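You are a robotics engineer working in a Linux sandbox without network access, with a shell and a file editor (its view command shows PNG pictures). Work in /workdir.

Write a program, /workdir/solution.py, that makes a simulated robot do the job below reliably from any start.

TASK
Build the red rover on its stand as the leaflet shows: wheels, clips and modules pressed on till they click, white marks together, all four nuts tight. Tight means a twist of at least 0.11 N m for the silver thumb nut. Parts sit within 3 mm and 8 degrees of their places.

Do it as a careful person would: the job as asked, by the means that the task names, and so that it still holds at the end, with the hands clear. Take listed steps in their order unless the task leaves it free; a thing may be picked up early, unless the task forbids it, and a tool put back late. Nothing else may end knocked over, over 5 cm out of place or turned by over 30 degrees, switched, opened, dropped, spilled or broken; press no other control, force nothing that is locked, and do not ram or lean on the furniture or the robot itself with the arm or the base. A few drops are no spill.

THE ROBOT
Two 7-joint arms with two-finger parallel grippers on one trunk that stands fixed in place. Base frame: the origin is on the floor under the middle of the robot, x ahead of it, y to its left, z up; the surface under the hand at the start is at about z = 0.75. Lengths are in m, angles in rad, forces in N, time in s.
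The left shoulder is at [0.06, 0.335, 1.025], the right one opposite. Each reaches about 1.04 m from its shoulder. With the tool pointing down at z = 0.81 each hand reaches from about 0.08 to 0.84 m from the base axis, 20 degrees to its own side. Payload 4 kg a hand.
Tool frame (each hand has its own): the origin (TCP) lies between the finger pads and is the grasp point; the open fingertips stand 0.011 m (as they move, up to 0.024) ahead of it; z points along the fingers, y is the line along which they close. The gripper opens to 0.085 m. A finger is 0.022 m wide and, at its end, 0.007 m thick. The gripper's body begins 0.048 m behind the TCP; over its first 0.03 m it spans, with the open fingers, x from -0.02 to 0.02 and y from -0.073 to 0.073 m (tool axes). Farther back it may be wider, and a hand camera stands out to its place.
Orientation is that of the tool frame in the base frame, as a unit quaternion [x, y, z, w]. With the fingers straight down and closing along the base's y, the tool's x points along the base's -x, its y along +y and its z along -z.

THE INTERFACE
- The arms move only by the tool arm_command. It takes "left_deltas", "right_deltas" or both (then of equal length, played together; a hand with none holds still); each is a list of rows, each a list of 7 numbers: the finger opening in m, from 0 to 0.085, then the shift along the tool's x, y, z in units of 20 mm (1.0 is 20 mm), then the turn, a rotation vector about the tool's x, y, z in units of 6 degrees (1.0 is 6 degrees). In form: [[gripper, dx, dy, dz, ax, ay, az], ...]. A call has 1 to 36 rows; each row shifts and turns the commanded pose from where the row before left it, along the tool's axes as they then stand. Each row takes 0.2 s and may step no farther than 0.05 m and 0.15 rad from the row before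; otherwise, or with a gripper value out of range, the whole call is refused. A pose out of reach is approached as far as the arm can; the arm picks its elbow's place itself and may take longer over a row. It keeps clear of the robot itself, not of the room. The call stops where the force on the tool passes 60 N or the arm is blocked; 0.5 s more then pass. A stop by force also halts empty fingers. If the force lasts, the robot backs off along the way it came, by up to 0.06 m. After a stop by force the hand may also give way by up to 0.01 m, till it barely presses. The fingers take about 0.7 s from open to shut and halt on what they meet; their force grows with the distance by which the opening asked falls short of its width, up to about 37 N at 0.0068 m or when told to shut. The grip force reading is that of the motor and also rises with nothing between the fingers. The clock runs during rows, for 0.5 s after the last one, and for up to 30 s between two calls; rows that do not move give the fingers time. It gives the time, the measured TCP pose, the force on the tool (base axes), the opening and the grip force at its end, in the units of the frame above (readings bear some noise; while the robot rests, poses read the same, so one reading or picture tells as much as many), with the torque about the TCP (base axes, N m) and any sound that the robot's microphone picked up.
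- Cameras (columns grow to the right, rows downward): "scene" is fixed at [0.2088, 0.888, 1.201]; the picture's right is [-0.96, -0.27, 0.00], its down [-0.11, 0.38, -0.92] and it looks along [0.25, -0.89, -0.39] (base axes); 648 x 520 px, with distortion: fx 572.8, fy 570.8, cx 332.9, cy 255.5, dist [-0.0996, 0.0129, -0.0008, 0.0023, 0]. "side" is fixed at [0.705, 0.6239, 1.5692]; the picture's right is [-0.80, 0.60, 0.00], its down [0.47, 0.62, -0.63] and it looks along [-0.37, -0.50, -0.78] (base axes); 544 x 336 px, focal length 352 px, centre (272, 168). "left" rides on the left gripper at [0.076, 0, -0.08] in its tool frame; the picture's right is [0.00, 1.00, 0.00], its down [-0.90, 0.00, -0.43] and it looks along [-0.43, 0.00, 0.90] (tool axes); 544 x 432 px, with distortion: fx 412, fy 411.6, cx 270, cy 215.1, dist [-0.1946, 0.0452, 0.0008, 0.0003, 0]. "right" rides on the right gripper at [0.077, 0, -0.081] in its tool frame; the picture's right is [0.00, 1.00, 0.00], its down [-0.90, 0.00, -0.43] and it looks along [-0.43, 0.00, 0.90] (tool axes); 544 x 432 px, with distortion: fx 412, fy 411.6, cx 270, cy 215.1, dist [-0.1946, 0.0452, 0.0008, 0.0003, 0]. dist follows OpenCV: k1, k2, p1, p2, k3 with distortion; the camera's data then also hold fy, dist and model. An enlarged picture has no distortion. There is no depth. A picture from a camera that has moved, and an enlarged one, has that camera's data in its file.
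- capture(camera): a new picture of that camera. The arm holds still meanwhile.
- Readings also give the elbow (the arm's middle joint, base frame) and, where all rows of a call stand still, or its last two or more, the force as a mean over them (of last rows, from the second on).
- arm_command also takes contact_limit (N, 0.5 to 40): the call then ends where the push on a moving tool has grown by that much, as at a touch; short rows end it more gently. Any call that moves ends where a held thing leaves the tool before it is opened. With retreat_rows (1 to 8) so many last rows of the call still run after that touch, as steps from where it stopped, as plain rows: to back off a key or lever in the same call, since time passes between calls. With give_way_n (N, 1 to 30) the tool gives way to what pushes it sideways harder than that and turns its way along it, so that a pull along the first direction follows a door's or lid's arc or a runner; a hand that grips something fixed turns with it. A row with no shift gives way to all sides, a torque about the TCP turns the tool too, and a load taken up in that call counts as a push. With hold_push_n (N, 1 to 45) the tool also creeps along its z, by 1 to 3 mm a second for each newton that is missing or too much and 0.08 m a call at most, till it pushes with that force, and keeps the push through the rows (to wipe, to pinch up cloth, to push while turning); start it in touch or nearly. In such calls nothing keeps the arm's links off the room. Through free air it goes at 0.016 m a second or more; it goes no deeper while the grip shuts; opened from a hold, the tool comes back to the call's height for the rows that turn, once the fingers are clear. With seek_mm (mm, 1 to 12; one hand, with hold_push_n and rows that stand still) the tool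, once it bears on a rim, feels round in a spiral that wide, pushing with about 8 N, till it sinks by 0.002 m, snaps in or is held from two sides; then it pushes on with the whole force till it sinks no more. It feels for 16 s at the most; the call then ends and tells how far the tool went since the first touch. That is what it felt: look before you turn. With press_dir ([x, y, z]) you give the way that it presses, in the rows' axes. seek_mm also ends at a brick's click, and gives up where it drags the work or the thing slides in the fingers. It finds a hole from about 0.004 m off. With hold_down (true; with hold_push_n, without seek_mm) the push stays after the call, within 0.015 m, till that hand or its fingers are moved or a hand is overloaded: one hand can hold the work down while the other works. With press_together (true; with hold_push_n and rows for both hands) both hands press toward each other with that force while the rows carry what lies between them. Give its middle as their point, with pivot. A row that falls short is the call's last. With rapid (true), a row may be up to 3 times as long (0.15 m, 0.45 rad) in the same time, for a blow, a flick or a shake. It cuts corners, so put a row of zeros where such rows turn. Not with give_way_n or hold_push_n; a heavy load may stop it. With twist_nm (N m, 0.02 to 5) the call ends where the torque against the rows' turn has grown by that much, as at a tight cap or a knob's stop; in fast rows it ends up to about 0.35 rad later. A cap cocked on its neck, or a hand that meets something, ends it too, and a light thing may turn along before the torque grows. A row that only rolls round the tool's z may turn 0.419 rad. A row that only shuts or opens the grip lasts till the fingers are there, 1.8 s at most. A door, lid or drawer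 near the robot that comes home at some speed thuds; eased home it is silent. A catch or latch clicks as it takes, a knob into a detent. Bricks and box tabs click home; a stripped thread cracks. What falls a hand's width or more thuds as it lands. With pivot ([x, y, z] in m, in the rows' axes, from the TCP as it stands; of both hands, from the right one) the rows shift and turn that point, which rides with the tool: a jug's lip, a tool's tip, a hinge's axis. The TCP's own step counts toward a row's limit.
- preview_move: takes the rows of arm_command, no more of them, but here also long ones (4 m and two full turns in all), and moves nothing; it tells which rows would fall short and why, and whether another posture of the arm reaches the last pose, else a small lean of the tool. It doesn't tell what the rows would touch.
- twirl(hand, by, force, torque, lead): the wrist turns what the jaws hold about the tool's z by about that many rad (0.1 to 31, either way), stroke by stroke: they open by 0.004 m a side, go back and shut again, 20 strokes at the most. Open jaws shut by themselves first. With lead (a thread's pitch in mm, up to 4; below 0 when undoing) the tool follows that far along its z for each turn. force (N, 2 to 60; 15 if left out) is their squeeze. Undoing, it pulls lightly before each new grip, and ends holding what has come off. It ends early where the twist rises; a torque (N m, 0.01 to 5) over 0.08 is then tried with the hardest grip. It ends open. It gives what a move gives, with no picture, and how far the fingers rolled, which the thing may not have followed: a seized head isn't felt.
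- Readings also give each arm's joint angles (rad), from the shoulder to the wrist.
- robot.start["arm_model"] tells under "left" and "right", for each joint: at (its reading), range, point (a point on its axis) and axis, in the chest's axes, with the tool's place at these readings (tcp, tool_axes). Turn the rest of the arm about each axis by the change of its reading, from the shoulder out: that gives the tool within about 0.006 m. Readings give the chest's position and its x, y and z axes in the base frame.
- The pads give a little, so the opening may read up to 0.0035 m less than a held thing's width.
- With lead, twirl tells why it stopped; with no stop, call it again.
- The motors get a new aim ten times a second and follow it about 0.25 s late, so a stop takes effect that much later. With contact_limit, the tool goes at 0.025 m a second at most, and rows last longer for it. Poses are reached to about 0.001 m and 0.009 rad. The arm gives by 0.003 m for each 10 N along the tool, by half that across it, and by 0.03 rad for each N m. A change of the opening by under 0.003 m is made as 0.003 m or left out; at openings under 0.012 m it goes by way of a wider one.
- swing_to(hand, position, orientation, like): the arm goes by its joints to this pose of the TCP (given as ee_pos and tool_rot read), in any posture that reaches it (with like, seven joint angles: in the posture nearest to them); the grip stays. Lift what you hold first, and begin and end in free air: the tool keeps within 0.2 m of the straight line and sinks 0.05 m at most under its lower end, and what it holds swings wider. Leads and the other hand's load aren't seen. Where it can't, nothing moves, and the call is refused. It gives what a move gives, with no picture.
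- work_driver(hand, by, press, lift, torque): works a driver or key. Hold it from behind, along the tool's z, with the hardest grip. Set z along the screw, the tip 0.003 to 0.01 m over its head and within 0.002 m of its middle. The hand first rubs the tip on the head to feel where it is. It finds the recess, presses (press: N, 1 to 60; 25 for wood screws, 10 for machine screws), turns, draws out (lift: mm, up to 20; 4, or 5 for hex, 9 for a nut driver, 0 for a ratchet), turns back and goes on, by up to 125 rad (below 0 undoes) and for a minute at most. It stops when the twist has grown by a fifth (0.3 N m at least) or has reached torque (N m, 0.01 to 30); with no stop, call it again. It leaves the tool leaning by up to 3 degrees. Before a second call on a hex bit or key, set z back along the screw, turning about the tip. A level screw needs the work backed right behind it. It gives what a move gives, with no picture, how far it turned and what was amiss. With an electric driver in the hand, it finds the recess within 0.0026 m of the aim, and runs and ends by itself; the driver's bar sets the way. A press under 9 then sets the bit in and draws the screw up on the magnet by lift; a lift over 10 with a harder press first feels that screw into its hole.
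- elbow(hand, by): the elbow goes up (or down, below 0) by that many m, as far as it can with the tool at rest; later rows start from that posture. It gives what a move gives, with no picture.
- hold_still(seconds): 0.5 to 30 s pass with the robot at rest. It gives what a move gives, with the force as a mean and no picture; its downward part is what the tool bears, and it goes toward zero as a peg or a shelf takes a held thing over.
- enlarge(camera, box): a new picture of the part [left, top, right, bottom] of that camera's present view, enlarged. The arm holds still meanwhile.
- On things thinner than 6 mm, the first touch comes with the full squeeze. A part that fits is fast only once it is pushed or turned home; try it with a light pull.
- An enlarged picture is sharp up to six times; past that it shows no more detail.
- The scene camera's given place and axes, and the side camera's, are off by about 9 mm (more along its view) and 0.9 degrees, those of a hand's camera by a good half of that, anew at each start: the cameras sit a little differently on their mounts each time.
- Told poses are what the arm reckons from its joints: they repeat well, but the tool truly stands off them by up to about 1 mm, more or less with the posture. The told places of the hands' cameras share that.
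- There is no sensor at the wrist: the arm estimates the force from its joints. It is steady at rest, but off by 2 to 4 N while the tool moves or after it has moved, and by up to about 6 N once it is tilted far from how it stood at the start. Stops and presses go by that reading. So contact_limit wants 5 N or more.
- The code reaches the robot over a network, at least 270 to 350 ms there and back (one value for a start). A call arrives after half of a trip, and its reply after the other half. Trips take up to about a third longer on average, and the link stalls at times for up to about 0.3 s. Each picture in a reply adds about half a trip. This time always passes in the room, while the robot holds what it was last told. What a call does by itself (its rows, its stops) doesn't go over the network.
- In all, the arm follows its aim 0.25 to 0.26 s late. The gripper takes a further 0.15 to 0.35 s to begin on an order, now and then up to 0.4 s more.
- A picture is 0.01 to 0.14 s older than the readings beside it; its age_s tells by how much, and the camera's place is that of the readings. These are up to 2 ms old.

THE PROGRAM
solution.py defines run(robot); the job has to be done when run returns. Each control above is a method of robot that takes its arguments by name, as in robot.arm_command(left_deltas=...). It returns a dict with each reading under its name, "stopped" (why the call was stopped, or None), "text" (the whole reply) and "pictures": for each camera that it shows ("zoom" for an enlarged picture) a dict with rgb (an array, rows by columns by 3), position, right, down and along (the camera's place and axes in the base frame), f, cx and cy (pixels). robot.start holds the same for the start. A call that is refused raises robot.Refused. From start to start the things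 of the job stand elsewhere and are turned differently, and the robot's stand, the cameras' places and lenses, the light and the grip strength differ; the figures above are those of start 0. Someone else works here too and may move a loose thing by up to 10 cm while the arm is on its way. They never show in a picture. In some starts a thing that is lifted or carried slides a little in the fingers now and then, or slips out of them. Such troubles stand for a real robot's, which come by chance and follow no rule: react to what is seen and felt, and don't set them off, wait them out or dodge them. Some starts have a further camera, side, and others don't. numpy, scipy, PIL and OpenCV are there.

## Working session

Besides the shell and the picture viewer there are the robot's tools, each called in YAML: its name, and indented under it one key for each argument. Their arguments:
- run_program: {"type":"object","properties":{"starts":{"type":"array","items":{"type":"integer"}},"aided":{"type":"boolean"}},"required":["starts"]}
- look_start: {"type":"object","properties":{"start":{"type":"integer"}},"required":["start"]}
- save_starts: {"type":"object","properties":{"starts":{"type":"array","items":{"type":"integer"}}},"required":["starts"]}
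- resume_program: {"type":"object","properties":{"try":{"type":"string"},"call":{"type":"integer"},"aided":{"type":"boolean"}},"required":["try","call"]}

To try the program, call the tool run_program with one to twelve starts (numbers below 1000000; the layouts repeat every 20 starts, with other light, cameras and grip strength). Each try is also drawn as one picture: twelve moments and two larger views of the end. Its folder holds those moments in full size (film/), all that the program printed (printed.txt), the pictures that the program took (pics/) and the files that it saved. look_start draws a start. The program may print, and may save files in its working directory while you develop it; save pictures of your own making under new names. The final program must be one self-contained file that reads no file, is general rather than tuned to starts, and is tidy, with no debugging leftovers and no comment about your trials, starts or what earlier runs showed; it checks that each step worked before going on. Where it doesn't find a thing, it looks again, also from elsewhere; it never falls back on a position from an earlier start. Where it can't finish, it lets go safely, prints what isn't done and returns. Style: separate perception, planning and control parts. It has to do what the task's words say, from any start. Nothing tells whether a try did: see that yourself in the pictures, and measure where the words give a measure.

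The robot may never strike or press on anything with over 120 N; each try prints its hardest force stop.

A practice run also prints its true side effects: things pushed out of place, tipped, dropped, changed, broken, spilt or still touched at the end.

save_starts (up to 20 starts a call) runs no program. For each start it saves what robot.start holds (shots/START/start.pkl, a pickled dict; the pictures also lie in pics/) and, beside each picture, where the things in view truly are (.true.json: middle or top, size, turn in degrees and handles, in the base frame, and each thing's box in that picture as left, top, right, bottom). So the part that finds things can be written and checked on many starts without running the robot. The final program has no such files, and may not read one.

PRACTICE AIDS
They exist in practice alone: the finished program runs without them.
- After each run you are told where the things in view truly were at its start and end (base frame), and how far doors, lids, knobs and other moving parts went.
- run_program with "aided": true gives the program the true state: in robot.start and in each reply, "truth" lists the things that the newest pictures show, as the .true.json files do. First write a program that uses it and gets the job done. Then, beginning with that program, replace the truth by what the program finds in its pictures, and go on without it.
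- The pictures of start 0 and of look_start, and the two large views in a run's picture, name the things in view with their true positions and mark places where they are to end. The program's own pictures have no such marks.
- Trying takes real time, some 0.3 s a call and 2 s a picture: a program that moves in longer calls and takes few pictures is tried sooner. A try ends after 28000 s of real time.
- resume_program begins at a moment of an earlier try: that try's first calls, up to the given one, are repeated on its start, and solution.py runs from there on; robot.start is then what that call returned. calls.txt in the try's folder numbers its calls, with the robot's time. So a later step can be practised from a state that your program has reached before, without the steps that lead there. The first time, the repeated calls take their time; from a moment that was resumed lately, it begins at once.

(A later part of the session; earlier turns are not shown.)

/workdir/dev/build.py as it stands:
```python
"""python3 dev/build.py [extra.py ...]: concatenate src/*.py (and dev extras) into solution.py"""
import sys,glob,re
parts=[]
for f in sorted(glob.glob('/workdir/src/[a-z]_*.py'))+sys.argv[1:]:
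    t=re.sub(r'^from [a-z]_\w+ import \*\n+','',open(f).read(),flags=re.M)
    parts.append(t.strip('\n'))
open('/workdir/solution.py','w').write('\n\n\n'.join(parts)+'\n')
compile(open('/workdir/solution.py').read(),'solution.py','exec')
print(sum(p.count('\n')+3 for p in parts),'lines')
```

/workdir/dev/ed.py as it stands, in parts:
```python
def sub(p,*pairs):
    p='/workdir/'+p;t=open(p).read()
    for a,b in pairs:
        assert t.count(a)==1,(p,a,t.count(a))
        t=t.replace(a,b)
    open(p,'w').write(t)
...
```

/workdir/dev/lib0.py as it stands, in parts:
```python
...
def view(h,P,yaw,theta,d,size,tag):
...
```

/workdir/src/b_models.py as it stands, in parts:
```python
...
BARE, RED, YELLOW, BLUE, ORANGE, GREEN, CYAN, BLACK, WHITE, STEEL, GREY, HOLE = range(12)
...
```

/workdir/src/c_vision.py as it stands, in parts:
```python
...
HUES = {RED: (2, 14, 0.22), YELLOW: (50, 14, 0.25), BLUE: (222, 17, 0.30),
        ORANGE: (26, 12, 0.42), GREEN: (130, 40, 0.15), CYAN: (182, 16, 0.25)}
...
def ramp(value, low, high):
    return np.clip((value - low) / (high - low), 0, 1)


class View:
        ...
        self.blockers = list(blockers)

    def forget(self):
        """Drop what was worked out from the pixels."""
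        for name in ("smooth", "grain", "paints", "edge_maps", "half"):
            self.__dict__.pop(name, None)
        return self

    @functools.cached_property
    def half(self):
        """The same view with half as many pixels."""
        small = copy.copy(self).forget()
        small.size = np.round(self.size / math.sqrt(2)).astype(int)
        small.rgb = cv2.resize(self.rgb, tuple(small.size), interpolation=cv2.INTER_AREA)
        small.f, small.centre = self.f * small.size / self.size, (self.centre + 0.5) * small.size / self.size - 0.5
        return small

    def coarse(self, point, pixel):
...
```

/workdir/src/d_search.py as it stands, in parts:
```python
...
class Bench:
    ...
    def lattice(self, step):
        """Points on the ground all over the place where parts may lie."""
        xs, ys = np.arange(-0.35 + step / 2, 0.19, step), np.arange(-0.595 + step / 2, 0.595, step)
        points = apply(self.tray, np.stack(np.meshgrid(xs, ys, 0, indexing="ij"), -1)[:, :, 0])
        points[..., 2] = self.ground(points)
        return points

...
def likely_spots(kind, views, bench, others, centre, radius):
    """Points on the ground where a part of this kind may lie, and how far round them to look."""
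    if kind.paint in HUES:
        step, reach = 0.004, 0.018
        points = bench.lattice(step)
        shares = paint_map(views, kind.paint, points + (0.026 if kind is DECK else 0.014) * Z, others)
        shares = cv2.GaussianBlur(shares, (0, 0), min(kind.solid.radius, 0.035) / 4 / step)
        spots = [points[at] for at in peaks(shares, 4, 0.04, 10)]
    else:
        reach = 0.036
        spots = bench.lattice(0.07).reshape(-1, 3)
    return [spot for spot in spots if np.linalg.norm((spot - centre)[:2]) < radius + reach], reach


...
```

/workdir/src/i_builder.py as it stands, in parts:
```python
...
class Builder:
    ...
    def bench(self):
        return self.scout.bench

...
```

```bash
cd /workdir; cat dev/spy.py dev/dv.py dev/mk.py dev/e1.py dev/lg.sh dev/fv.py; ls -la runs/021_start11 runs/021_start18; du -sh runs; df -h /workdir | tail -1
```

```text
# ---- development harness (never part of the final program) ----
import pickle as _pk, time as _tm, traceback as _tb, base64 as _b64, builtins as _bi
np.set_printoptions(precision=1, suppress=True, linewidth=200)
_LOG = open('log.txt', 'w', buffering=1)
_FITS = open('fits.pkl', 'wb')
def log(*a): _bi.print(*a, file=_LOG)
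def print(*a):
    log('##', *a)
    if not str(a[0]).startswith(' '): _bi.print(*a)
def _tl(T): return '%.0f' % (math.acos(min(1, -T[2, 2])) / DEG) + ('^' if T[2, 0] > .1 else 'v' if T[2, 0] < -.1 else '')
def _short(s):
    return re.sub(r'; the commanded pose.*| \((left|right) hand\)', '', s).replace('the force on the tool changed by as much as was asked', 'TOUCH')
class Spy:
    def __init__(self, robot, n0=0):
        self._r, self.n, self.start, self.Refused, self.pics = robot, n0, robot.start, robot.Refused, 0
    def __getattr__(self, name):
        f = getattr(self._r, name)
        def call(**k):
            side = k.get('hand') or k.get('camera') or ('left' if 'left_deltas' in k else 'right')
            self.n += 1
            try: r = f(**k)
            except self.Refused as x:
                log(self.n, name, side, 'REFUSED', str(x)[:200]); raise
            opts = {a: (np.round(np.array(b, float), 2).tolist()) for a, b in k.items() if a not in ('hand', 'camera', 'position', 'orientation', 'like') and 'deltas' not in a}
            s = ''
            if name == 'arm_command':
                rows = np.array(k[side + '_deltas']); s = 'x%d op%.0f d%s ' % (len(rows), rows[0, 0] / MM, rows[:, 1:4].sum(0) * 20)
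            if side + '_ee_pos' in r:
                s += 't%.0f p%s F%s w%.1f g%.0f' % (r['clock'], np.array(r[side + '_ee_pos']) / MM, np.array(r[side + '_wrist_force']), r[side + '_grip_width'] / MM, r[side + '_grip_force'])
            extra = [l for l in r['text'].split('\n') if l.strip() and not l.startswith(('clock', 'left_', 'right_', 'chest', 'left joints', 'right joints')) and l != r['stopped']] if name != 'capture' else []
            if name == 'capture': self.pics += 1; s += 'pic%d' % self.pics
            if name != 'hold_still' or extra: log(self.n, name[:5], side[0].upper(), s, opts or '', _short(r['stopped'] or ''), ' / '.join(extra)[:400])
            return r
        return call
def _keep(tag, view, items):
    v = copy.copy(view).forget(); v.blockers = [(round(s.high[2] * 1e6), T) for s, T in v.blockers]
    v.__class__ = _Plain; d = dict(v.__dict__)
    d['blockers'] = [(next(o for o in range(90) if fingers(o) is s), T) for s, T in view.blockers]
    if tag == 'pic': view.no = SPY.n; d['rgb'] = cv2.imencode('.png', d['rgb'])[1]
    else: d['rgb'] = None
    _pk.dump((tag, view.no, d, items), _FITS); _FITS.flush()
class _Plain: pass
def _wrap():
    g = globals()
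    def sight_(kind, T, view, *a, f=sight):
        r = f(kind, T, view, *a); log('   sight', kind.name, '%.2f' % r[0], twist_between(T, r[1]) * 1e3); _keep('sight', view, [(kind.name, T), (kind.name, r[1])]); return r
    def held_(kind, T, view, tool, f=sight_held):
        r = f(kind, T, view, tool); log('   held', kind.name, '%.2f' % r[0], 'tool axes', (twist_between(T, r[1]).reshape(2, 3) @ tool[:3, :3]).ravel() * 1e3); _keep('held', view, [(kind.name, T), (kind.name, r[1])]); return r
    def seat_(seat, goal, view, *a, f=seen_seat):
        r = f(seat, goal, view, *a); log('   seat', twist_between(goal, r) * 1e3); return r
    def in_seat(seat, views, bench, others, raised=0.0, f=seen_in_seat):
        r = f(seat, views, bench, others, raised)
        if not raised: log('   inspect', seat.kind.name, '%.2f' % r[0], twist_between(bench.place_of(seat), r[1]) * 1e3); _keep('inspect', views[-1], [(seat.kind.name, r[1])])
        return r
    def tray(views, bench, f=tray_motion):
        r = f(views, bench)
        if not np.allclose(r, np.eye(4)): log('   TRAY', twist_between(bench.chassis, r @ bench.chassis) * 1e3)
        return r
    def parts(kind, count, views, bench, f=find_parts, **k):
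        t = _tm.time(); r = f(kind, count, views, bench, **k)
        log('   find', kind.name, 'any' * k.get('any_rest', 0), 'near' * ('radius' in k), *['| %.2f %s up%s' % (s, apply(T, kind.solid.middle) / MM, T[2, :3]) for s, T in r], '%.0fs' % (_tm.time() - t)); return r
    g.update(seen_in_seat=in_seat, tray_motion=tray, find_parts=parts)
    g.update(sight=sight_, sight_held=held_, seen_seat=seat_)
    def next_move(self, seats, f=Planner.next_move):
        _save(); t = _tm.time(); m = f(self, seats)
        if m.cost < math.inf: log(f"=== {m.part.kind.name} {'seat %s' % (m.seat.T[:3, 3] / MM) if m.seat else 'STAGE'} {'RL'[m.hand]} cost {m.cost:.1f} w{m.width/MM:.0f} open{np.array(m.openings)/MM} {_tl(m.start@m.grip)}>{_tl(m.goal@m.grip)} from {m.start[:3,3]/MM} to {m.goal[:3,3]/MM} ({_tm.time()-t:.0f}s)")
        return m
    Planner.next_move = next_move
    def move(self, *goals, f=Arm.move, **k):
        r = f(self, *goals, **k); e = twist_between(goals[-1], self.T) * 1e3
        if k or np.abs(e[:3]).max() > 1.5: log('      err', e)
        return r
    Arm.move = move
    for name in ('lay', 'press', 'set_on_thread'):
        def home(self, f=getattr(Fitting, name)):
            r = f(self); log('   FIT', self.seat.kind.name, r, 'missing %.1f' % (self.missing / MM), 'off', (self.arm.T[:3, 3] - self.tool[:3, 3]) / MM); return r
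        setattr(Fitting, name, home)
    def holding_pose(self, chain, hand, f=Planner.holding_pose):
        T = f(self, chain, hand)
        if T is not None: log('   holder z', T[:3, 2] * 10, 'x', T[:3, 0] * 10, 'gap %.0f' % (1e3 * min(s.distance(apply(inv(W) @ T, BODY_CLOUD)).min() for s, W in hand)))
        return T
    Planner.holding_pose = holding_pose
    def report(self, setback, f=Builder.report):
        f(self, setback); self.fails = getattr(self, 'fails', 0) + 1
        if self.fails >= FAILS: raise SystemExit
    Builder.report = report
    def capture(self, f=Arm.capture):
        v = f(self); _keep('pic', v, []); return v
    Arm.capture = capture
_STATES = {}
def _save():
    B = BUILDER; seats = [s for st in B.steps for s in st]; b = B.bench
    _STATES[SPY.n] = dict(chassis=b.chassis, tray=b.tray, leaflet=b.leaflet, centre=B.scout.centre,
        parts=[dict(p.__dict__, kind=p.kind.name, seat=seats.index(p.seat) if p.seat else None) for p in b.parts],
        arms=[dict(correction=a.correction, bias=a.bias, opening=a.opening, parked=a.parked) for a in B.scout.arms], start={k: v for k, v in START.items() if k in ('arm_model', 'chest position', 'chest axes')})
    _pk.dump(_STATES, open('states.pkl', 'wb'))
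def _restore(B, S):
    seats = [s for st in B.steps for s in st]; b = B.scout.bench = Bench(S['chassis']); b.tray, b.leaflet, B.scout.centre = S['tray'], S['leaflet'], S['centre']
    for p, d in zip(b.parts, S['parts']): p.__dict__.update(d, kind=p.kind, seat=None if d['seat'] is None else seats[d['seat']])
    for a, d in zip(B.scout.arms, S['arms']): a.__dict__.update(d); a.note(SPY.start)
    B.scout.planner = Planner(b, [a.chain for a in B.scout.arms])
FAILS = 2
RESUME = None
_run = run
def run(robot):
    global SPY, START, Builder, red_spot
    S = RESUME and _pk.loads(_b64.b64decode(RESUME[1]))
    SPY = Spy(robot, RESUME[0] if S else 0); _wrap()
    if S:
        SPY.start = {'pictures': {}, **S['start'], **robot._r.hold_still(seconds=.5)} if False else {'pictures': {}, **SPY.hold_still(seconds=.5), **S['start']}
        red_spot = lambda views: S['centre']
    START = SPY.start
    class B(Builder):
        def __init__(self, robot):
            global BUILDER
            super().__init__(robot); BUILDER = self
            if S: _restore(self, S)
    Builder = B
    t = _tm.time()
    try: _run(SPY)
    except BaseException:
        log(_tb.format_exc()); _bi.print('CRASH', _tb.format_exc()[-400:])
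    finally:
        log('real %.0f s, cpu %.0f s' % (_tm.time() - t, _tm.process_time()))
import sys,pickle,time,glob,json;sys.path[:0]=['/workdir']
import importlib
from solution import *
from PIL import Image,ImageDraw
np.set_printoptions(precision=3,suppress=True,linewidth=200)
def overlay(view,items,box=None,k=3,col=[(255,0,255),(0,255,255),(255,255,0),(0,255,0)],label=None):
    """items: (solid,T); box in px"""
    im=Image.fromarray(view.rgb)
    if box is None: box=(0,0,*view.size)
    box=[int(b) for b in box]
    im=im.crop(box);im=im.resize((int(im.width*k),int(im.height*k)),Image.BICUBIC);d=ImageDraw.Draw(im)
    for i,(s,T) in enumerate(items):
        o=outline_of(s,T,view,most=600)
        for p in (view.project(apply(T,o.points))-box[:2]+.5)*k: d.ellipse([p[0]-.8,p[1]-.8,p[0]+.8,p[1]+.8],fill=col[i%len(col)])
    if label: d.text((3,3),label,fill=(255,0,255))
    return im
def around(view,solid,T,pad=.012):
    c=apply(T,solid.middle);p=view.project(c);r=(solid.radius+pad)*view.scale(c);return (p[0]-r,p[1]-r,p[0]+r,p[1]+r)
def tile(ims,cols,out='/workdir/view/a.png',size=None):
    if size: ims=[i.resize((size,int(size*i.height/i.width)),Image.LANCZOS) for i in ims]
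    w=max(i.width for i in ims);h=max(i.height for i in ims);M=Image.new('RGB',(w*min(cols,len(ims)),h*((len(ims)+cols-1)//cols)))
    for k,i in enumerate(ims): M.paste(i,((k%cols)*w,(k//cols)*h))
    M.save(out)
def load(n):
    """views in the right arm's frame, chassis pose"""
    d=pickle.load(open('/workdir/dev/data.pkl','rb'))[n];D=pickle.load(open(d['file'],'rb'));C=d['cal']['right'][0];vs=[]
    for e in D['log']:
        T,c=d['cal'][e['hand']];b=C[:3,3]-T[:3,3]
        v=mkview(e,c,b);v.tag=e['tag'];v.hand=e['hand'];vs.append(v)
    return vs,C
def truth(n): return json.load(open(f'/workdir/shots/{n%20}/pics/000_scene.true.json'))['things']
def ortho(vs,C,level,xr=(-260,260),yr=(-600,600),res=.8):
    xs,ys=np.arange(*xr,res)*MM,np.arange(*yr,res)*MM
    g=apply(C,np.stack([*np.meshgrid(xs,ys,indexing='ij'),np.full((len(xs),len(ys)),level)],-1));st=[]
    for v in vs:
        p=v.project(g).astype(np.float32);im=cv2.remap(v.rgb,p[...,0],p[...,1],cv2.INTER_LINEAR).astype(np.float32)
        ok=v.inside(p)&~((p[...,1]>270)&(np.abs(p[...,0]-272)>110));im[~ok]=np.nan;st.append(im)
    return np.array(st)
def mkview(e,c=None,b=0):
    R=(View(e['pic']).told@inv(CAMERA_IN_TOOL))[:3,:3];T=pose(e['T'][:3,3]+b,R)
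    return View(e['pic'],apply(T,CAMERA_IN_TOOL[:3,3]),c,[(fingers(85),T)])
def state(run,n=None):
    """bench, chains, steps from a dev run's saved state"""
    A=pickle.load(open(glob.glob(f'/workdir/runs/{run}*/states.pkl')[0],'rb'));S=A[max(A) if n is None else n]
    steps=leaflet_steps();seats=[s for st in steps for s in st];b=Bench(S['chassis']);b.tray,b.leaflet=S['tray'],S['leaflet']
    for p,d in zip(b.parts,S['parts']): p.__dict__.update(d,kind=p.kind,seat=None if d['seat'] is None else seats[d['seat']])
    st=S['start'];chains=[Chain(st['arm_model'][s],pose(st['chest position'],np.transpose(st['chest axes']))) for s in('right','left')]
    return b,chains,steps
KINDS={k.name:k for k in KIT}
def fits(run,lo=0,hi=1e9):
    out=[];rgb={};f=open(glob.glob(f'/workdir/runs/{run}*/fits.pkl')[0],'rb');raw=[]
    try:
        while 1:
            e=pickle.load(f);raw+=e if isinstance(e,list) else [e]
    except EOFError: pass
    for tag,n,d,items in raw:
        if not lo<=n<=hi: continue
        if d['rgb'] is None: d['rgb']=rgb[n]
        elif d['rgb'].ndim<3: d['rgb']=rgb[n]=cv2.imdecode(d['rgb'],1)
        v=View.__new__(View);v.__dict__.update(d);v.blockers=[(fingers(o),T) for o,T in d['blockers']]
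        out.append((tag,n,v,[(KINDS[k],T) for k,T in items]))
    return out
"""python3 dev/mk.py [run_folder call] [extra.py]: dev build, optionally resuming from a saved state"""
import sys,subprocess,pickle,base64,glob
a=sys.argv[1:];extra=[x for x in a if x.endswith('.py')];a=[x for x in a if not x.endswith('.py')]
subprocess.run(['python3','/workdir/dev/build.py','/workdir/dev/spy.py',*extra],check=True)
if a:
    S=pickle.load(open(glob.glob(f'/workdir/runs/{a[0]}*/states.pkl')[0],'rb'));n=int(a[1])
    assert n in S,sorted(S)
    t=open('/workdir/solution.py').read().replace('RESUME = None',f'RESUME = ({n}, "{base64.b64encode(pickle.dumps(S[n])).decode()}")')
    open('/workdir/solution.py','w').write(t)
FAILS = 7
#!/bin/bash
# lg.sh run [from_call [to_call]] : condensed log
awk -v a=${2:-0} -v b=${3:-99999} '/^[0-9]+ /{n=$1} n>=a && n<=b' /workdir/runs/$1*/log.txt | grep -v "swing [LR] t.*g[0-9]* *$\|op85 .*g0 *$\|captu\|^      err" | sed -E "s/'(hold_push_n|press_dir|contact_limit|seek_mm)'/\1/g; s/arm_c //; s/ +/ /g; s/press_dir: \[[^]]*\]//; s/it sank and bears again, or is held from two sides/SANK/; s/tool went since the first touch/went/" | cut -c1-${W:-230}
"""python3 fv.py run n1 n2 ... : overlays of the fits at these calls (raw | fitted)"""
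from dv import *
F=fits(sys.argv[1]);ims=[];pad=float(os.environ.get('PAD',.015)) if (os:=__import__('os')) else 0
for n in map(int,sys.argv[2:]):
    E=[f for f in F if f[1]==n];f=next((f for f in E if f[3]),E[0]);v=f[2]
    if f[3]:
        k,T=f[3][-1];b=around(v,k.solid,T,pad);s=420/(b[2]-b[0])
        ims+=[overlay(v,[],b,s,label=f'{n} {f[0]}'),overlay(v,[(k.solid,T)],b,s)]
    else: ims.append(overlay(v,[],(56,0,488,432),420/432,label=f'{n}'))
tile(ims,int(os.environ.get('COLS',4)))
runs/021_start11:
total 6988
drwxr-xr-x  4 agent agent    4096 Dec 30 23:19 .
drwxr-xr-x 45 agent agent    4096 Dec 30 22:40 ..
drwxr-xr-x  2 agent agent    4096 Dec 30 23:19 .link
-rw-r--r--  1 agent agent 7001752 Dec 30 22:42 fits.pkl
-rw-r--r--  1 agent agent    3285 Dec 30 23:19 log.txt
drwxr-xr-x  2 agent agent    4096 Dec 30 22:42 pics
-rw-r--r--  1 agent agent       0 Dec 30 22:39 printed.txt
-rw-r--r--  1 agent agent  121306 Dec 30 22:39 solution.py
-rw-r--r--  1 agent agent    6753 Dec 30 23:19 states.pkl

runs/021_start18:
total 43224
drwxr-xr-x  4 agent agent     4096 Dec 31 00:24 .
drwxr-xr-x 45 agent agent     4096 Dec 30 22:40 ..
-rw-r--r--  1 agent agent    17282 Jan  1  1970 calls.txt
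drwxr-xr-x  2 agent agent     4096 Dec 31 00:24 film
-rw-r--r--  1 agent agent  1392670 Jan  1  1970 film.png
-rw-r--r--  1 agent agent 42526420 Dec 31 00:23 fits.pkl
-rw-r--r--  1 agent agent    68964 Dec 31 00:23 log.txt
drwxr-xr-x  2 agent agent    12288 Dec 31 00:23 pics
-rw-r--r--  1 agent agent      798 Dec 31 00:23 printed.txt
-rw-r--r--  1 agent agent   121306 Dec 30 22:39 solution.py
-rw-r--r--  1 agent agent    83139 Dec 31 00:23 states.pkl
1.2G	runs
/dev/vda        252G  2.7G   79G   4% /
```

```bash
cd /workdir; cat src/c_vision.py
```

```text
from b_models import *


# ======================================================================================
# Perception: fitting the models' edges to pictures
# ======================================================================================

HUES = {RED: (2, 14, 0.22), YELLOW: (50, 14, 0.25), BLUE: (222, 17, 0.30),
        ORANGE: (26, 12, 0.42), GREEN: (130, 40, 0.15), CYAN: (182, 16, 0.25)}
TINT = np.zeros((12, 3))
for _paint, _rgb in {RED: (1, 0, 0), YELLOW: (1, 0.8, 0), BLUE: (0, 0.3, 1), ORANGE: (1, 0.45, 0),
                     GREEN: (0, 1, 0.2), CYAN: (0, 1, 1)}.items():
    TINT[_paint] = unit(np.array(_rgb) - np.mean(_rgb))
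SHADE = np.zeros(12)
SHADE[[BLACK, HOLE, WHITE]] = -0.6, -1.0, 1.0
EDGE_BINS = 8
RANGE_ERROR = 0.01


def ramp(value, low, high):
    return np.clip((value - low) / (high - low), 0, 1)


class View:
    """A picture, the place of its camera, and what of the robot stands in it."""

    def __init__(self, picture, position=None, correction=None, blockers=()):
        u, _, vt = np.linalg.svd(np.c_[picture["right"], picture["down"], picture["along"]])
        self.told = pose(picture["position"] if position is None else position, u @ vt)
        self.T = self.told if correction is None else self.told @ correction
        self.f = np.array([picture["f"], picture.get("fy", picture["f"])], float)
        self.centre = np.array([picture["cx"], picture["cy"]], float)
        self.dist = np.array(picture["dist"], float) if "dist" in picture else None
        self.rgb = np.ascontiguousarray(picture["rgb"][..., :3])
        self.size = np.array(self.rgb.shape[1::-1])
        self.blockers = list(blockers)

    def forget(self):
        """Drop what was worked out from the pixels."""
        for name in ("smooth", "grain", "paints", "edge_maps", "half"):
            self.__dict__.pop(name, None)
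        return self

    def half(self):
        """The same view with half as many pixels."""
        small = copy.copy(self).forget()
        small.size = np.round(self.size / math.sqrt(2)).astype(int)
        small.rgb = cv2.resize(self.rgb, tuple(small.size), interpolation=cv2.INTER_AREA)
        small.f, small.centre = self.f * small.size / self.size, (self.centre + 0.5) * small.size / self.size - 0.5
        return small

    def coarse(self, point, pixel):
        """The view reduced till a pixel covers about that length at this point."""
        return self if self.scale(point) * pixel < 1.2 or self.size[1] < 70 else self.half.coarse(point, pixel)

    @property
    def eye(self):
        return self.T[:3, 3]

    def project(self, points):
        local = (np.asarray(points) - self.eye) @ self.T[:3, :3]
        p = local[..., :2] / np.maximum(local[..., 2:], 0.01)
        if self.dist is not None:
            k1, k2, p1, p2, k3 = self.dist
            r2 = np.minimum((p * p).sum(-1, keepdims=True), 4)
            p = (p * (1 + r2 * (k1 + r2 * (k2 + r2 * k3))) + 2 * p * (p @ [p2, p1])[..., None] + r2 * [p2, p1])
        return p * self.f + self.centre

    def on_level(self, pixel, z):
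        """The point at height z that shows at this pixel."""
        p = (np.asarray(pixel, float) - self.centre) / self.f
        if self.dist is not None:
            p = cv2.undistortPoints(p.reshape(1, 1, 2), np.eye(3), self.dist).ravel()
        ray = self.T[:3, :3] @ np.r_[p, 1]
        return self.eye + ray * (z - self.eye[2]) / min(ray[2], -0.05)

    def scale(self, point):
        """Pixels for each metre at this point."""
        return self.f[0] / max(0.02, (point - self.eye) @ self.T[:3, 2])

    def inside(self, pixels, border=3):
        return ((pixels >= border) & (pixels <= self.size - 1 - border)).all(-1)

    def hidden(self, points, others=(), slack=0.5 * MM):
        """Which points lie behind the fingers or the other (solid, pose) pairs."""
        rays = points - self.eye
        ranges = np.linalg.norm(rays, axis=1)
        rays = rays / ranges[:, None]
        hidden = np.zeros(len(points), bool)
        for solid, T in [*self.blockers, *others]:
            toward = apply(T, solid.middle) - self.eye
            along = rays @ toward
            near = np.flatnonzero((toward @ toward - along ** 2 < solid.radius ** 2) & (along - solid.radius < ranges))
            if len(near):
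                hidden[near] |= solid.cast(apply(inv(T), self.eye), rays[near] @ T[:3, :3])[0] < ranges[near] - slack
        return hidden

    def shows(self, points, others=(), border=3):
        points = np.atleast_2d(points)
        return self.inside(self.project(points), border) & ~self.hidden(points, others)

    def smooth(self):
        return cv2.GaussianBlur(self.rgb.astype(np.float32) / 255, (0, 0), 0.8)

    def grain(self):
        """The size of the brightness steps that noise alone makes."""
        steps = np.linalg.norm(self.smooth[::3, 1:] - self.smooth[::3, :-1], axis=2)
        return max(0.003, float(np.median(steps)))

    def paints(self):
        """For each paint, how well each pixel agrees with it (0 to 255)."""
        hue, saturation, value = cv2.split(cv2.cvtColor(self.smooth, cv2.COLOR_RGB2HSV))
        maps = np.zeros((12, *hue.shape), np.float32)
        for paint, (middle, width, least) in HUES.items():
            off = np.abs((hue - middle + 180) % 360 - 180)
            maps[paint] = (ramp(off, width + 5, width - 3) * ramp(saturation, least - 0.06, least + 0.08)
                           * ramp(value * saturation, 0.03, 0.07))
        plain = np.maximum(ramp(saturation, 0.4, 0.25), ramp(value * saturation, 0.09, 0.05))
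        usual = np.median(value)
        maps[[STEEL, GREY]] = plain
        maps[WHITE] = plain * ramp(value, 0.7 * usual, min(0.9, 1.3 * usual))
        maps[BLACK] = plain * (0.6 + 0.4 * ramp(value, usual, 0.6 * usual))
        maps[HOLE] = 0.5 + 0.5 * ramp(value, usual, 0.6 * usual)
        return (255 * maps).astype(np.uint8)

    def edge_maps(self):
        """For each direction across an edge, how clearly each pixel lies on one (0 to 255)."""
        gx, gy = (cv2.Sobel(self.smooth, cv2.CV_32F, dx, 1 - dx, scale=1 / 8) for dx in (1, 0))
        xx, xy, yy = (gx * gx).sum(2), (gx * gy).sum(2), (gy * gy).sum(2)
        steps = [np.sqrt(np.maximum(c * c * xx + 2 * c * s * xy + s * s * yy, 0))
                 for c, s in ((math.cos(a), math.sin(a)) for a in np.arange(EDGE_BINS) * math.pi / EDGE_BINS)]
        maps = []
        for k, across in enumerate(steps):
            excess = np.maximum(across - 1.5 * steps[k - EDGE_BINS // 2] - self.grain, 0)
            maps.append(excess / (excess + 0.02 + 2 * self.grain))
        return (255 * np.array(maps)).astype(np.uint8)


@dataclass
class Outline:
    """Sample points on the edges of a solid that a view should show."""
    points: np.ndarray
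    tangents: np.ndarray
    paints: np.ndarray
    weights: np.ndarray

    def project(self, T, view):
        """World points, their pixels, and the unit normals from the first paint to the second."""
        world = apply(T, self.points)
        pixels = view.project(world)
        along = view.project(world + 1e-4 * self.tangents @ T[:3, :3].T) - pixels
        along /= np.linalg.norm(along, axis=1, keepdims=True) + 1e-12
        return world, pixels, along[:, ::-1] * (-1, 1)


def outline_of(solid, T, view, others=(), most=400):
    eye = apply(inv(T), view.eye)
    facing = solid.planes[:, :3] @ eye + solid.planes[:, 3] > 0
    a, b = facing[solid.edges[:, 2]], facing[solid.edges[:, 3]]
    ends = solid.vertices[solid.edges[(a != b) | (a & b & solid.sharp), :2]]
    pixels = view.project(apply(T, ends))
    lengths = np.minimum(np.linalg.norm(pixels[:, 1] - pixels[:, 0], axis=1), 1500)
    lengths[((pixels < 0).all(1) | (pixels > view.size).all(1)).any(1)] = 0
    reach = np.cumsum(lengths)
    stations = np.arange(0.7, reach[-1], max(2.5, reach[-1] / (1.6 * most)))
    index = np.searchsorted(reach, stations)
    spans = ends[index, 1] - ends[index, 0]
    points = ends[index, 1] - spans * ((reach[index] - stations) / lengths[index])[:, None]
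    keep = view.shows(apply(T, points), others)
    points, tangents = points[keep], spans[keep] / np.linalg.norm(spans[keep], axis=1, keepdims=True)

    rays = points - eye
    ranges = np.linalg.norm(rays, axis=1)
    rays /= ranges[:, None]
    aside = cross(rays, tangents)
    sine = np.linalg.norm(aside, axis=1)
    aside *= (1 / view.f[0] / (sine + 1e-9))[:, None]
    hits, faces = (r.reshape(4, -1) for r in
                   solid.cast(eye, np.vstack([rays + k * aside for k in (-1.2, 1.2, -0.02, 0.02)])))
    paints = np.where(np.isfinite(hits[:2]), solid.paints[faces[:2]], BARE)
    bend = (solid.planes[faces[0], :3] * solid.planes[faces[1], :3]).sum(1)
    border = paints[0] != paints[1]
    keep = (hits[2:].min(0) > ranges - 0.3 * MM) & (sine > 0.15) & (border | ((bend < 0.8) & (paints[0] != BARE)))
    weights = np.where(border, 1.0, np.where(bend < 0.4, 0.5, 0.2))
    return Outline(points[keep], tangents[keep], paints.T[keep], weights[keep])


def find_edges(view, outline, pixels, normals, reach):
    """Offset along each normal to the picture's best matching edge, and how clear that is (0 to 1)."""
    step = 0.5 if reach <= 6 else 1.0
    offsets = np.arange(-reach - 2, reach + 2.01, step)
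    profile = 0
    for shift in (-1.5, 0, 1.5):
        at = ((pixels + shift * normals[:, ::-1] * (1, -1))[:, None]
              + offsets[:, None] * normals[:, None]).astype(np.float32)
        profile = profile + cv2.remap(view.smooth, at[..., 0], at[..., 1], cv2.INTER_CUBIC,
                                      borderMode=cv2.BORDER_REPLICATE) / 3
    slope = np.linalg.norm(profile[:, 2:] - profile[:, :-2], axis=2) / (2 * step)
    k = int(2 / step)
    before, after = profile[:, :-2 * k], profile[:, 2 * k:]
    peak, lower, upper = (slope[:, k - 1 + s:slope.shape[1] - k + 1 + s] for s in (0, -1, 1))

    def tint(rgb):
        return (rgb - rgb.mean(2, keepdims=True)) / (rgb.max(2, keepdims=True) + 0.1)

    first, second = outline.paints.T
    hue_step = ((tint(after) - tint(before)) * (TINT[second] - TINT[first])[:, None]).sum(2)
    shade_step = (after - before).mean(2) * (SHADE[second] - SHADE[first])[:, None]
    agreement = np.clip(0.7 + 0.6 * np.tanh(hue_step / 0.1) + 0.3 * np.tanh(shade_step / 0.05), 0.05, 1.0)
    excess = np.maximum(peak - 1.5 * view.grain, 0)
    clear = np.where((peak >= upper) & (peak > lower), excess / (excess + 0.008 + view.grain), 0) * agreement
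    best = (clear * np.exp(-0.5 * (offsets[k:-k] / (0.8 * reach)) ** 2)).argmax(1)
    rows = np.arange(len(best))
    a, b, c = lower[rows, best], peak[rows, best], upper[rows, best]
    fine = np.clip(0.5 * (a - c) / np.minimum(a - 2 * b + c, -1e-6), -0.5, 0.5)
    return offsets[k:-k][best] + fine * step, clear[rows, best]


def edge_equations(view, outline, T, reach):
    """Normal equations for the twist of T that brings the outline onto the picture's edges."""
    if len(outline.points) < 6:
        return np.zeros((6, 6)), np.zeros(6)
    world, pixels, normals = outline.project(T, view)
    offsets, clear = find_edges(view, outline, pixels, normals, reach)
    weights = outline.weights * clear ** 2 / (1 + (offsets / (0.4 * reach)) ** 2) / max(1.0, reach / 2) ** 2
    push = np.stack([((view.project(world + 1e-5 * axis) - pixels) * normals).sum(1) / 1e-5 for axis in (X, Y, Z)], 1)
    J = np.c_[push, cross(world - T[:3, 3], push)]
    return J.T @ (J * weights[:, None]), J.T @ (weights * offsets)


def spread(shift, angle, axes=None):
    """Weight matrix of a pose that is known to within these shifts and angles along the given axes."""
    frame = np.kron(np.eye(2), np.eye(3) if axes is None else axes)
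    sigmas = np.r_[np.broadcast_to(shift, 3), np.broadcast_to(angle, 3)]
    return frame @ np.diag(4 / sigmas ** 2) @ frame.T


def range_doubt(view, point):
    """The covariance that goes with judging the range of a thing by its size in one picture."""
    ray = np.r_[point - view.eye, 0, 0, 0]
    return np.outer(ray, ray) * RANGE_ERROR ** 2 / 4


def fit_pose(solid, T, views, prior, reach, others=(), expected=None, most=400):
    """Refine a pose, first seeking edges `reach` metres off; `prior` holds it near the expected one."""
    expected = T if expected is None else expected
    widest = max(view.scale(apply(T, solid.middle)) for view in views) * reach
    rounds = max(0, math.ceil(math.log(max(widest, 2) / 2, 1.4))) + 3
    doubts = [range_doubt(view, apply(T, solid.middle)) for view in views]
    outlines = None
    for index in range(rounds):
        if index % 3 == 0:
            outlines = [outline_of(solid, T, view, others, most) for view in views]
        H, g = prior.copy(), prior @ twist_between(T, expected)
        for view, outline, doubt in zip(views, outlines, doubts):
            pixels = view.scale(apply(T, solid.middle)) * reach / 1.4 ** index
            dH, dg = edge_equations(view, outline, T, int(np.clip(round(pixels), 2, 40)))
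            softened = np.linalg.inv(np.eye(6) + dH @ doubt)
            H, g = H + softened @ dH, g + softened @ dg
        T = nudged(T, np.linalg.solve(H, g))
    return T


def face_points(solid, T, view, others=(), across=12):
    """Points spread over the visible faces of a solid, and their paints."""
    eye = apply(inv(T), view.eye)
    toward = unit(solid.middle - eye)
    u = unit(cross(toward, [0.3, 0.5, 0.8]))
    frame = np.array([u, cross(toward, u)])
    flat = (solid.vertices - solid.middle) @ frame.T
    grid = np.stack(np.meshgrid(*(np.linspace(a, b, 2 * across + 1)[1::2] for a, b in zip(flat.min(0), flat.max(0)))), -1)
    rays = solid.middle + grid.reshape(-1, 2) @ frame - eye
    ranges, faces = solid.cast(eye, rays)
    hit = np.isfinite(ranges)
    points = eye + rays[hit] * ranges[hit, None]
    keep = view.shows(apply(T, points), others)
    return points[keep], solid.paints[faces[hit]][keep], keep.mean() if len(keep) else 0.0


def support(solid, T, view, others=()):
    """How well the picture bears out this pose (0 to 1), and what share of the solid it shows."""
    outline = outline_of(solid, T, view, others)
    points, paints, share = face_points(solid, T, view, others, across=16)
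    if len(outline.points) < 10 or len(points) < 5:
        return 0.0, 0.0
    _, pixels, normals = outline.project(T, view)
    slack = max(1.0, 0.2 * MM * view.scale(apply(T, solid.middle)))
    offsets, clear = find_edges(view, outline, pixels, normals, math.ceil(2 * slack))
    edges = np.average(clear * np.exp(-0.5 * (offsets / slack) ** 2), weights=outline.weights)
    u, v = np.round(view.project(apply(T, points))).astype(int).T
    colours = view.paints[paints, v, u].mean() / 255
    return float(edges * (0.35 + 0.65 * colours)), float(share)


def joint_support(solid, T, views, others=()):
    """The support of all views together, each counted by how much of the solid it shows."""
    scores, shares = np.array([support(solid, T, view, others) for view in views]).T
    return float(scores @ shares ** 2 / (shares @ shares + 0.1 * (1 - shares.max())))


def pad_view(views):
    """The mean of a hand's pictures, in which only its own fingers stay sharp, placed in the tool frame."""
    view = copy.copy(views[0]).forget()
    view.rgb = (255 * (np.mean([v.rgb for v in views], 0) / 255) ** 0.7).astype(np.uint8)
    view.told = view.T = CAMERA_IN_TOOL
    view.blockers = [(PAD_LINKS, np.eye(4))]
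    return view


def rough_mount(pads):
    """How the hand's camera sits on its mount, as far as the fingers in its picture tell."""
    best = np.eye(4)
    for step, counts in ((np.array([0.005, 0.005, 0.009]), (2, 2, 2)), (np.array([0.002, 0.002, 0.004]), (1, 1, 1))):
        tries = [shifted(best, CAMERA_IN_TOOL[:3, :3] @ (step * k))
                 for k in itertools.product(*(range(-n, n + 1) for n in counts))]
        fits = [fit_pose(OPEN_PADS, T, [pads], spread(0.01, 0.003), 0.55 * step[0], most=100) for T in tries]
        best = max(fits, key=lambda T: support(OPEN_PADS, T, pads)[0])
    return inv(CAMERA_IN_TOOL) @ inv(best) @ CAMERA_IN_TOOL


def calibrate(views, pads, T, correction):
    """Fit the chassis and the hand camera's seat on its mount to views from several sides."""
    level = spread([0.05, 0.05, 0.02], [0.002, 0.002, 0.3])
    firmness = spread(0.012, 0.02)
    sightings = [(view, CHASSIS, spread(0.5 * MM, 0.0012)) for view in views]
    sightings.append((pads, OPEN_PADS, spread(0.1 * MM, 0.003)))
    for reach in (14, 12, 10, 8, 6, 4, 3, 2, 2, 2):
        H, g = np.zeros((12, 12)), np.zeros(12)
        H[:6, :6], H[6:, 6:] = level, firmness
        g[:6] = level @ twist_between(T, pose(T[:3, 3], rot(heading(T) * Z)))
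        g[6:] = -firmness @ np.r_[correction[:3, 3], rotvec(correction)]
        for view, solid, trust in sightings:
            where, loose = (T, 1) if solid is CHASSIS else (np.eye(4), 0)
            view.T = view.told @ correction
            dH, dg = edge_equations(view, outline_of(solid, where, view, most=600), where, reach if loose else 3)
            softened = np.linalg.inv(np.eye(6) + dH @ np.linalg.inv(trust))
            R = view.told[:3, :3]
            lever = np.cross(np.eye(3), where[:3, 3] - view.eye)
            J = np.c_[loose * np.eye(6), -np.block([[R, -lever @ R], [np.zeros((3, 3)), R]])]
            H, g = H + J.T @ softened @ dH @ J, g + J.T @ softened @ dg
        step = np.linalg.solve(H, g)
        T, correction = nudged(T, step[:6]), nudged(correction, step[6:])
    for view in views:
        view.T = view.told @ correction
    return T, correction
```

```bash
cd /workdir; export OMP_NUM_THREADS=1; cat dev/ed.py
cd dev; python3 - <<'E'
from ed import *
sub('c_vision.py',
('''class View:
''','''def recent(method):
    """A property that is kept only for the last few views, as it takes much memory."""
    return property(functools.lru_cache(10)(method))


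class View:
'''),
('''    def forget(self):
        """Drop what was worked out from the pixels."""
        for name in ("smooth", "grain", "paints", "edge_maps", "half"):
            self.__dict__.pop(name, None)
        return self

''','''    def with_pixels(self, rgb):
        """A view from the same place that shows this picture of any size."""
        other = View.__new__(View)
        other.told, other.T, other.dist, other.blockers = self.told, self.T, self.dist, self.blockers
        other.rgb, other.size = rgb, np.array(rgb.shape[1::-1])
        other.f, other.centre = self.f * other.size / self.size, (self.centre + 0.5) * other.size / self.size - 0.5
        return other

'''),
('''        small = copy.copy(self).forget()
        small.size = np.round(self.size / math.sqrt(2)).astype(int)
        small.rgb = cv2.resize(self.rgb, tuple(small.size), interpolation=cv2.INTER_AREA)
        small.f, small.centre = self.f * small.size / self.size, (self.centre + 0.5) * small.size / self.size - 0.5
        return small
''','''        size = np.round(self.size / math.sqrt(2)).astype(int)
        return self.with_pixels(cv2.resize(self.rgb, tuple(size), interpolation=cv2.INTER_AREA))
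'''),
('''    @functools.cached_property
    def smooth''','''    @recent
    def smooth'''),
('''    @functools.cached_property
    def paints''','''    @recent
    def paints'''),
('''    @functools.cached_property
    def edge_maps''','''    @recent
    def edge_maps'''),
('''    view = copy.copy(views[0]).forget()
    view.rgb = (255 * (np.mean([v.rgb for v in views], 0) / 255) ** 0.7).astype(np.uint8)
''','''    view = views[0].with_pixels((255 * (np.mean([v.rgb for v in views], 0) / 255) ** 0.7).astype(np.uint8))
'''),
('''        maps = np.zeros((12, *hue.shape), np.float32)
        for paint, (middle, width, least) in HUES.items():
            off = np.abs((hue - middle + 180) % 360 - 180)
            maps[paint] = (ramp(off, width + 5, width - 3) * ramp(saturation, least - 0.06, least + 0.08)
                           * ramp(value * saturation, 0.03, 0.07))
        plain = np.maximum(ramp(saturation, 0.4, 0.25), ramp(value * saturation, 0.09, 0.05))
        usual = np.median(value)
''','''        maps = np.zeros((12, *hue.shape), np.uint8)
        coloured, usual = 255 * ramp(value * saturation, 0.03, 0.07), np.median(value[::3, ::3])
        for paint, (middle, width, least) in HUES.items():
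            off = 180 - np.abs(np.abs(hue - middle) - 180)
            maps[paint] = coloured * ramp(off, width + 5, width - 3) * ramp(saturation, least - 0.06, least + 0.08)
        plain = 255 * np.maximum(ramp(saturation, 0.4, 0.25), ramp(value * saturation, 0.09, 0.05))
'''),
('''        maps[HOLE] = 0.5 + 0.5 * ramp(value, usual, 0.6 * usual)
        return (255 * maps).astype(np.uint8)
''','''        maps[HOLE] = 255 * (0.5 + 0.5 * ramp(value, usual, 0.6 * usual))
        return maps
'''),
('''        xx, xy, yy = (gx * gx).sum(2), (gx * gy).sum(2), (gy * gy).sum(2)
''','''        xx, xy, yy = (cv2.transform(a * b, np.ones((1, 3))) for a, b in ((gx, gx), (gx, gy), (gy, gy)))
'''),
('''            maps.append(excess / (excess + 0.02 + 2 * self.grain))
        return (255 * np.array(maps)).astype(np.uint8)
''','''            maps.append((255 * excess / (excess + 0.02 + 2 * self.grain)).astype(np.uint8))
        return np.array(maps)
'''))
sub('d_search.py',('''        spots = bench.lattice(0.07).reshape(-1, 3)
''','''        spots = bench.lattice(0.07).swapaxes(0, 1).reshape(-1, 3)
'''))
E
sed -i 's/v = copy.copy(view).forget(); v.blockers.*/v = view.with_pixels(view.rgb)/' spy.py
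cd ..; grep -n "copy" src/*.py; sed -i 's/^for st in steps:/for st in steps[:2]:/' dev/t22.py; python3 dev/build.py; cd dev; python3 t22.py 021_start18
```

```text
def sub(p,*pairs):
    p='/workdir/'+p;t=open(p).read()
    for a,b in pairs:
        assert t.count(a)==1,(p,a,t.count(a))
        t=t.replace(a,b)
    open(p,'w').write(t)
def between(p,a,b,new):
    p='/workdir/'+p;t=open(p).read();assert t.count(a)==1,(a,t.count(a));i=t.index(a);j=t.index(b,i+1) if b else len(t)
    open(p,'w').write(t[:i]+new+t[j:])
src/a_base.py:2:import copy
src/a_base.py:113:    lip = inner + math.copysign(lead[0], outer - inner)
src/c_vision.py:47:        small = copy.copy(self).forget()
src/c_vision.py:259:        H, g = prior.copy(), prior @ twist_between(T, expected)
src/c_vision.py:308:    view = copy.copy(views[0]).forget()
src/f_grips.py:75:        self.pending = self.possible.copy()
src/f_grips.py:84:            entries = tools.copy()
2328 lines
bare rss 11 peak 11 cpu 0
numpy rss 29 peak 29 cpu 0
cv2 rss 45 peak 44 cpu 0
scipy rss 81 peak 79 cpu 0
import rss 101 peak 98 cpu 1
22
views rss 151 peak 147 cpu 1
deck rss 297 peak 290 cpu 6
wheel rss 312 peak 304 cpu 8
battery rss 312 peak 304 cpu 9
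motor rss 350 peak 342 cpu 14
controller rss 350 peak 342 cpu 16
line sensor rss 350 peak 342 cpu 19
sonar rss 350 peak 342 cpu 23
beacon rss 377 peak 368 cpu 25
clip rss 377 peak 368 cpu 28
spacer rss 441 peak 431 cpu 31
nut rss 477 peak 466 cpu 34
freed rss 426 peak 466 cpu 34
plan motor rss 426 peak 466 cpu 35
plan clip rss 426 peak 466 cpu 36Traceback (most recent call last):
  File "<stdin>", line 2, in <module>
  File "/workdir/dev/ed.py", line 2, in sub
    p='/workdir/'+p;t=open(p).read()
                      ~~~~^^^
FileNotFoundError: [Errno 2] No such file or directory: '/workdir/c_vision.py'
```

```bash
cd /workdir/dev; export OMP_NUM_THREADS=1; sed -i "s#p='/workdir/'+p;#p='/workdir/'+(p if '/' in p else 'src/'+p);#" ed.py; python3 - <<'E'
from ed import *
sub('c_vision.py',
('''class View:
''','''def recent(method):
    """A property that is kept only for the last few views, as it takes much memory."""
    return property(functools.lru_cache(10)(method))


class View:
'''),
('''    def forget(self):
        """Drop what was worked out from the pixels."""
        for name in ("smooth", "grain", "paints", "edge_maps", "half"):
            self.__dict__.pop(name, None)
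        return self

''','''    def with_pixels(self, rgb):
        """A view from the same place that shows this picture of any size."""
        other = View.__new__(View)
        other.told, other.T, other.dist, other.blockers = self.told, self.T, self.dist, self.blockers
        other.rgb, other.size = rgb, np.array(rgb.shape[1::-1])
        other.f, other.centre = self.f * other.size / self.size, (self.centre + 0.5) * other.size / self.size - 0.5
        return other

'''),
('''        small = copy.copy(self).forget()
        small.size = np.round(self.size / math.sqrt(2)).astype(int)
        small.rgb = cv2.resize(self.rgb, tuple(small.size), interpolation=cv2.INTER_AREA)
        small.f, small.centre = self.f * small.size / self.size, (self.centre + 0.5) * small.size / self.size - 0.5
        return small
''','''        size = np.round(self.size / math.sqrt(2)).astype(int)
        return self.with_pixels(cv2.resize(self.rgb, tuple(size), interpolation=cv2.INTER_AREA))
'''),
('''    @functools.cached_property
    def smooth''','''    @recent
    def smooth'''),
('''    @functools.cached_property
    def paints''','''    @recent
    def paints'''),
('''    @functools.cached_property
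    def edge_maps''','''    @recent
    def edge_maps'''),
('''    view = copy.copy(views[0]).forget()
    view.rgb = (255 * (np.mean([v.rgb for v in views], 0) / 255) ** 0.7).astype(np.uint8)
''','''    view = views[0].with_pixels((255 * (np.mean([v.rgb for v in views], 0) / 255) ** 0.7).astype(np.uint8))
'''),
('''        maps = np.zeros((12, *hue.shape), np.float32)
        for paint, (middle, width, least) in HUES.items():
            off = np.abs((hue - middle + 180) % 360 - 180)
            maps[paint] = (ramp(off, width + 5, width - 3) * ramp(saturation, least - 0.06, least + 0.08)
                           * ramp(value * saturation, 0.03, 0.07))
        plain = np.maximum(ramp(saturation, 0.4, 0.25), ramp(value * saturation, 0.09, 0.05))
        usual = np.median(value)
''','''        maps = np.zeros((12, *hue.shape), np.uint8)
        coloured, usual = 255 * ramp(value * saturation, 0.03, 0.07), np.median(value[::3, ::3])
        for paint, (middle, width, least) in HUES.items():
            off = 180 - np.abs(np.abs(hue - middle) - 180)
            maps[paint] = coloured * ramp(off, width + 5, width - 3) * ramp(saturation, least - 0.06, least + 0.08)
        plain = 255 * np.maximum(ramp(saturation, 0.4, 0.25), ramp(value * saturation, 0.09, 0.05))
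'''),
('''        maps[HOLE] = 0.5 + 0.5 * ramp(value, usual, 0.6 * usual)
        return (255 * maps).astype(np.uint8)
''','''        maps[HOLE] = 255 * (0.5 + 0.5 * ramp(value, usual, 0.6 * usual))
        return maps
'''),
('''        xx, xy, yy = (gx * gx).sum(2), (gx * gy).sum(2), (gy * gy).sum(2)
''','''        xx, xy, yy = (cv2.transform(a * b, np.ones((1, 3))) for a, b in ((gx, gx), (gx, gy), (gy, gy)))
'''),
('''            maps.append(excess / (excess + 0.02 + 2 * self.grain))
        return (255 * np.array(maps)).astype(np.uint8)
''','''            maps.append((255 * excess / (excess + 0.02 + 2 * self.grain)).astype(np.uint8))
        return np.array(maps)
'''))
sub('d_search.py',('''        spots = bench.lattice(0.07).reshape(-1, 3)
''','''        spots = bench.lattice(0.07).swapaxes(0, 1).reshape(-1, 3)
'''))
sub('a_base.py',('import copy\n',''))
E
cd ..; python3 dev/build.py; cd dev; python3 t22.py 021_start18 | tr '\n' ';'
```

```text
2329 lines
bare rss 11 peak 11 cpu 0;numpy rss 29 peak 28 cpu 0;cv2 rss 45 peak 44 cpu 0;scipy rss 81 peak 79 cpu 0;import rss 101 peak 98 cpu 1;22;views rss 150 peak 146 cpu 1;deck rss 202 peak 200 cpu 6;wheel rss 220 peak 215 cpu 8;battery rss 220 peak 215 cpu 10;motor rss 215 peak 224 cpu 14;controller rss 211 peak 224 cpu 17;line sensor rss 219 peak 224 cpu 19;sonar rss 216 peak 224 cpu 23;beacon rss 235 peak 229 cpu 25;clip rss 221 peak 229 cpu 28;spacer rss 233 peak 229 cpu 31;nut rss 243 peak 237 cpu 36;freed rss 243 peak 237 cpu 36;plan motor rss 241 peak 265 cpu 37;plan clip rss 241 peak 268 cpu 38;
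```

```bash
cd /workdir/dev; export OMP_NUM_THREADS=1; grep -n "captu" ../runs/021_start18/log.txt | awk '{print $1}' | cut -d: -f2 | tr '\n' ' ' | cut -c1-500; sed -n '/^77 /,/^92 /p' ../runs/021_start18/log.txt | cut -c1-200; PAD=.02 COLS=4 python3 fv.py 021_start18 80 83 137 147
```

```text
4 7 10 13 16 19 22 25 28 31 34 38 42 45 48 51 54 57 60 63 66 70 80 83 92 95 104 114 124 127 134 137 147 150 166 175 188 198 201 210 213 223 226 236 239 250 254 268 271 283 288 297 307 321 324 337 340 343 346 355 358 365 368 381 384 398 403 412 415 421 424 432 435 442 445 458 461 471 474 486 489 498 503 511 514 520 523 536 539 557 562 570 573 588 591 594 597 610 613 630 635 638 642 650 658 666 669 683 688 698 701 711 715 718 721 724 727 730 733 736 739 742 745 748 751 754 757 760 
77 swing R t315 p[ 493.5 -197.4  921.1] F[-1.2  0.2 -0.1] w64.8 g49   
78 arm_c R x2 op0 d[50.9  0.4 50.1] t316 p[ 493.1 -197.7  849. ] F[-0.9 -1.7  0.3] w64.8 g49   
80 captu R pic23   
   held motor 0.60 tool axes [-0.  -0.1  0.1  4.3 -8.5 -4.1]
   seat [-0.2  2.1  0.2  0.7 -0.4  0.7]
81 arm_c R x2 op0 d[19.4 -0.1 22.2] t320 p[ 493.  -196.2  820. ] F[-2.  -0.7  1.1] w64.8 g49   
83 captu R pic24   
   held motor 0.55 tool axes [-0.   0.   0.1  1.5 -0.5 -1.1]
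   seat [ 0.  -0.   0.4 -0.5  0.1  0.8]
84 arm_c R x1 op0 d[-0.3 -0.2  0.1] t323 p[ 493.  -195.9  820.3] F[-0.8  0.4  0.8] w64.8 g49   
85 arm_c R x1 op0 d[ 9.3 -0.2  9.7] t324 p[ 493.8 -195.7  813.8] F[-0.4 -0.1  0.3] w64.8 g49 {'contact_limit': 10.0} stopped in row 1: TOUCH 
      err [ 0.7 -0.   6.9  0.4 -0.1  6.8]
86 arm_c R x3 op0 d[0. 0. 0.] t336 p[ 492.4 -201.   807.5] F[-0.8 -0.9  1.6] w64.8 g49 {'hold_push_n': 12.0, 'press_dir': [0.7, -0.01, 0.71], 'seek_mm': 3.0} stopped in row 3: it sank and bears again,
87 swing R t337 p[ 492.4 -200.9  807.5] F[-1.3 -0.9  1.5] w64.8 g48   
   FIT motor True missing -0.4 off [-0.7 -5.2 -0.4]
88 arm_c R x1 op73 d[0. 0. 0.] t339 p[ 492.4 -200.9  807.6] F[-1.2 -0.7  1.4] w73.5 g0   
89 arm_c R x2 op73 d[-53.8   0.5 -52.2] t340 p[ 492.8 -200.8  882.8] F[-1.2  0.2  0.6] w73.5 g0   
90 arm_c R x1 op85 d[0. 0. 0.] t342 p[ 492.9 -200.8  883.2] F[-1.4 -0.5  0.1] w85.3 g0   
92 captu R pic25   
```

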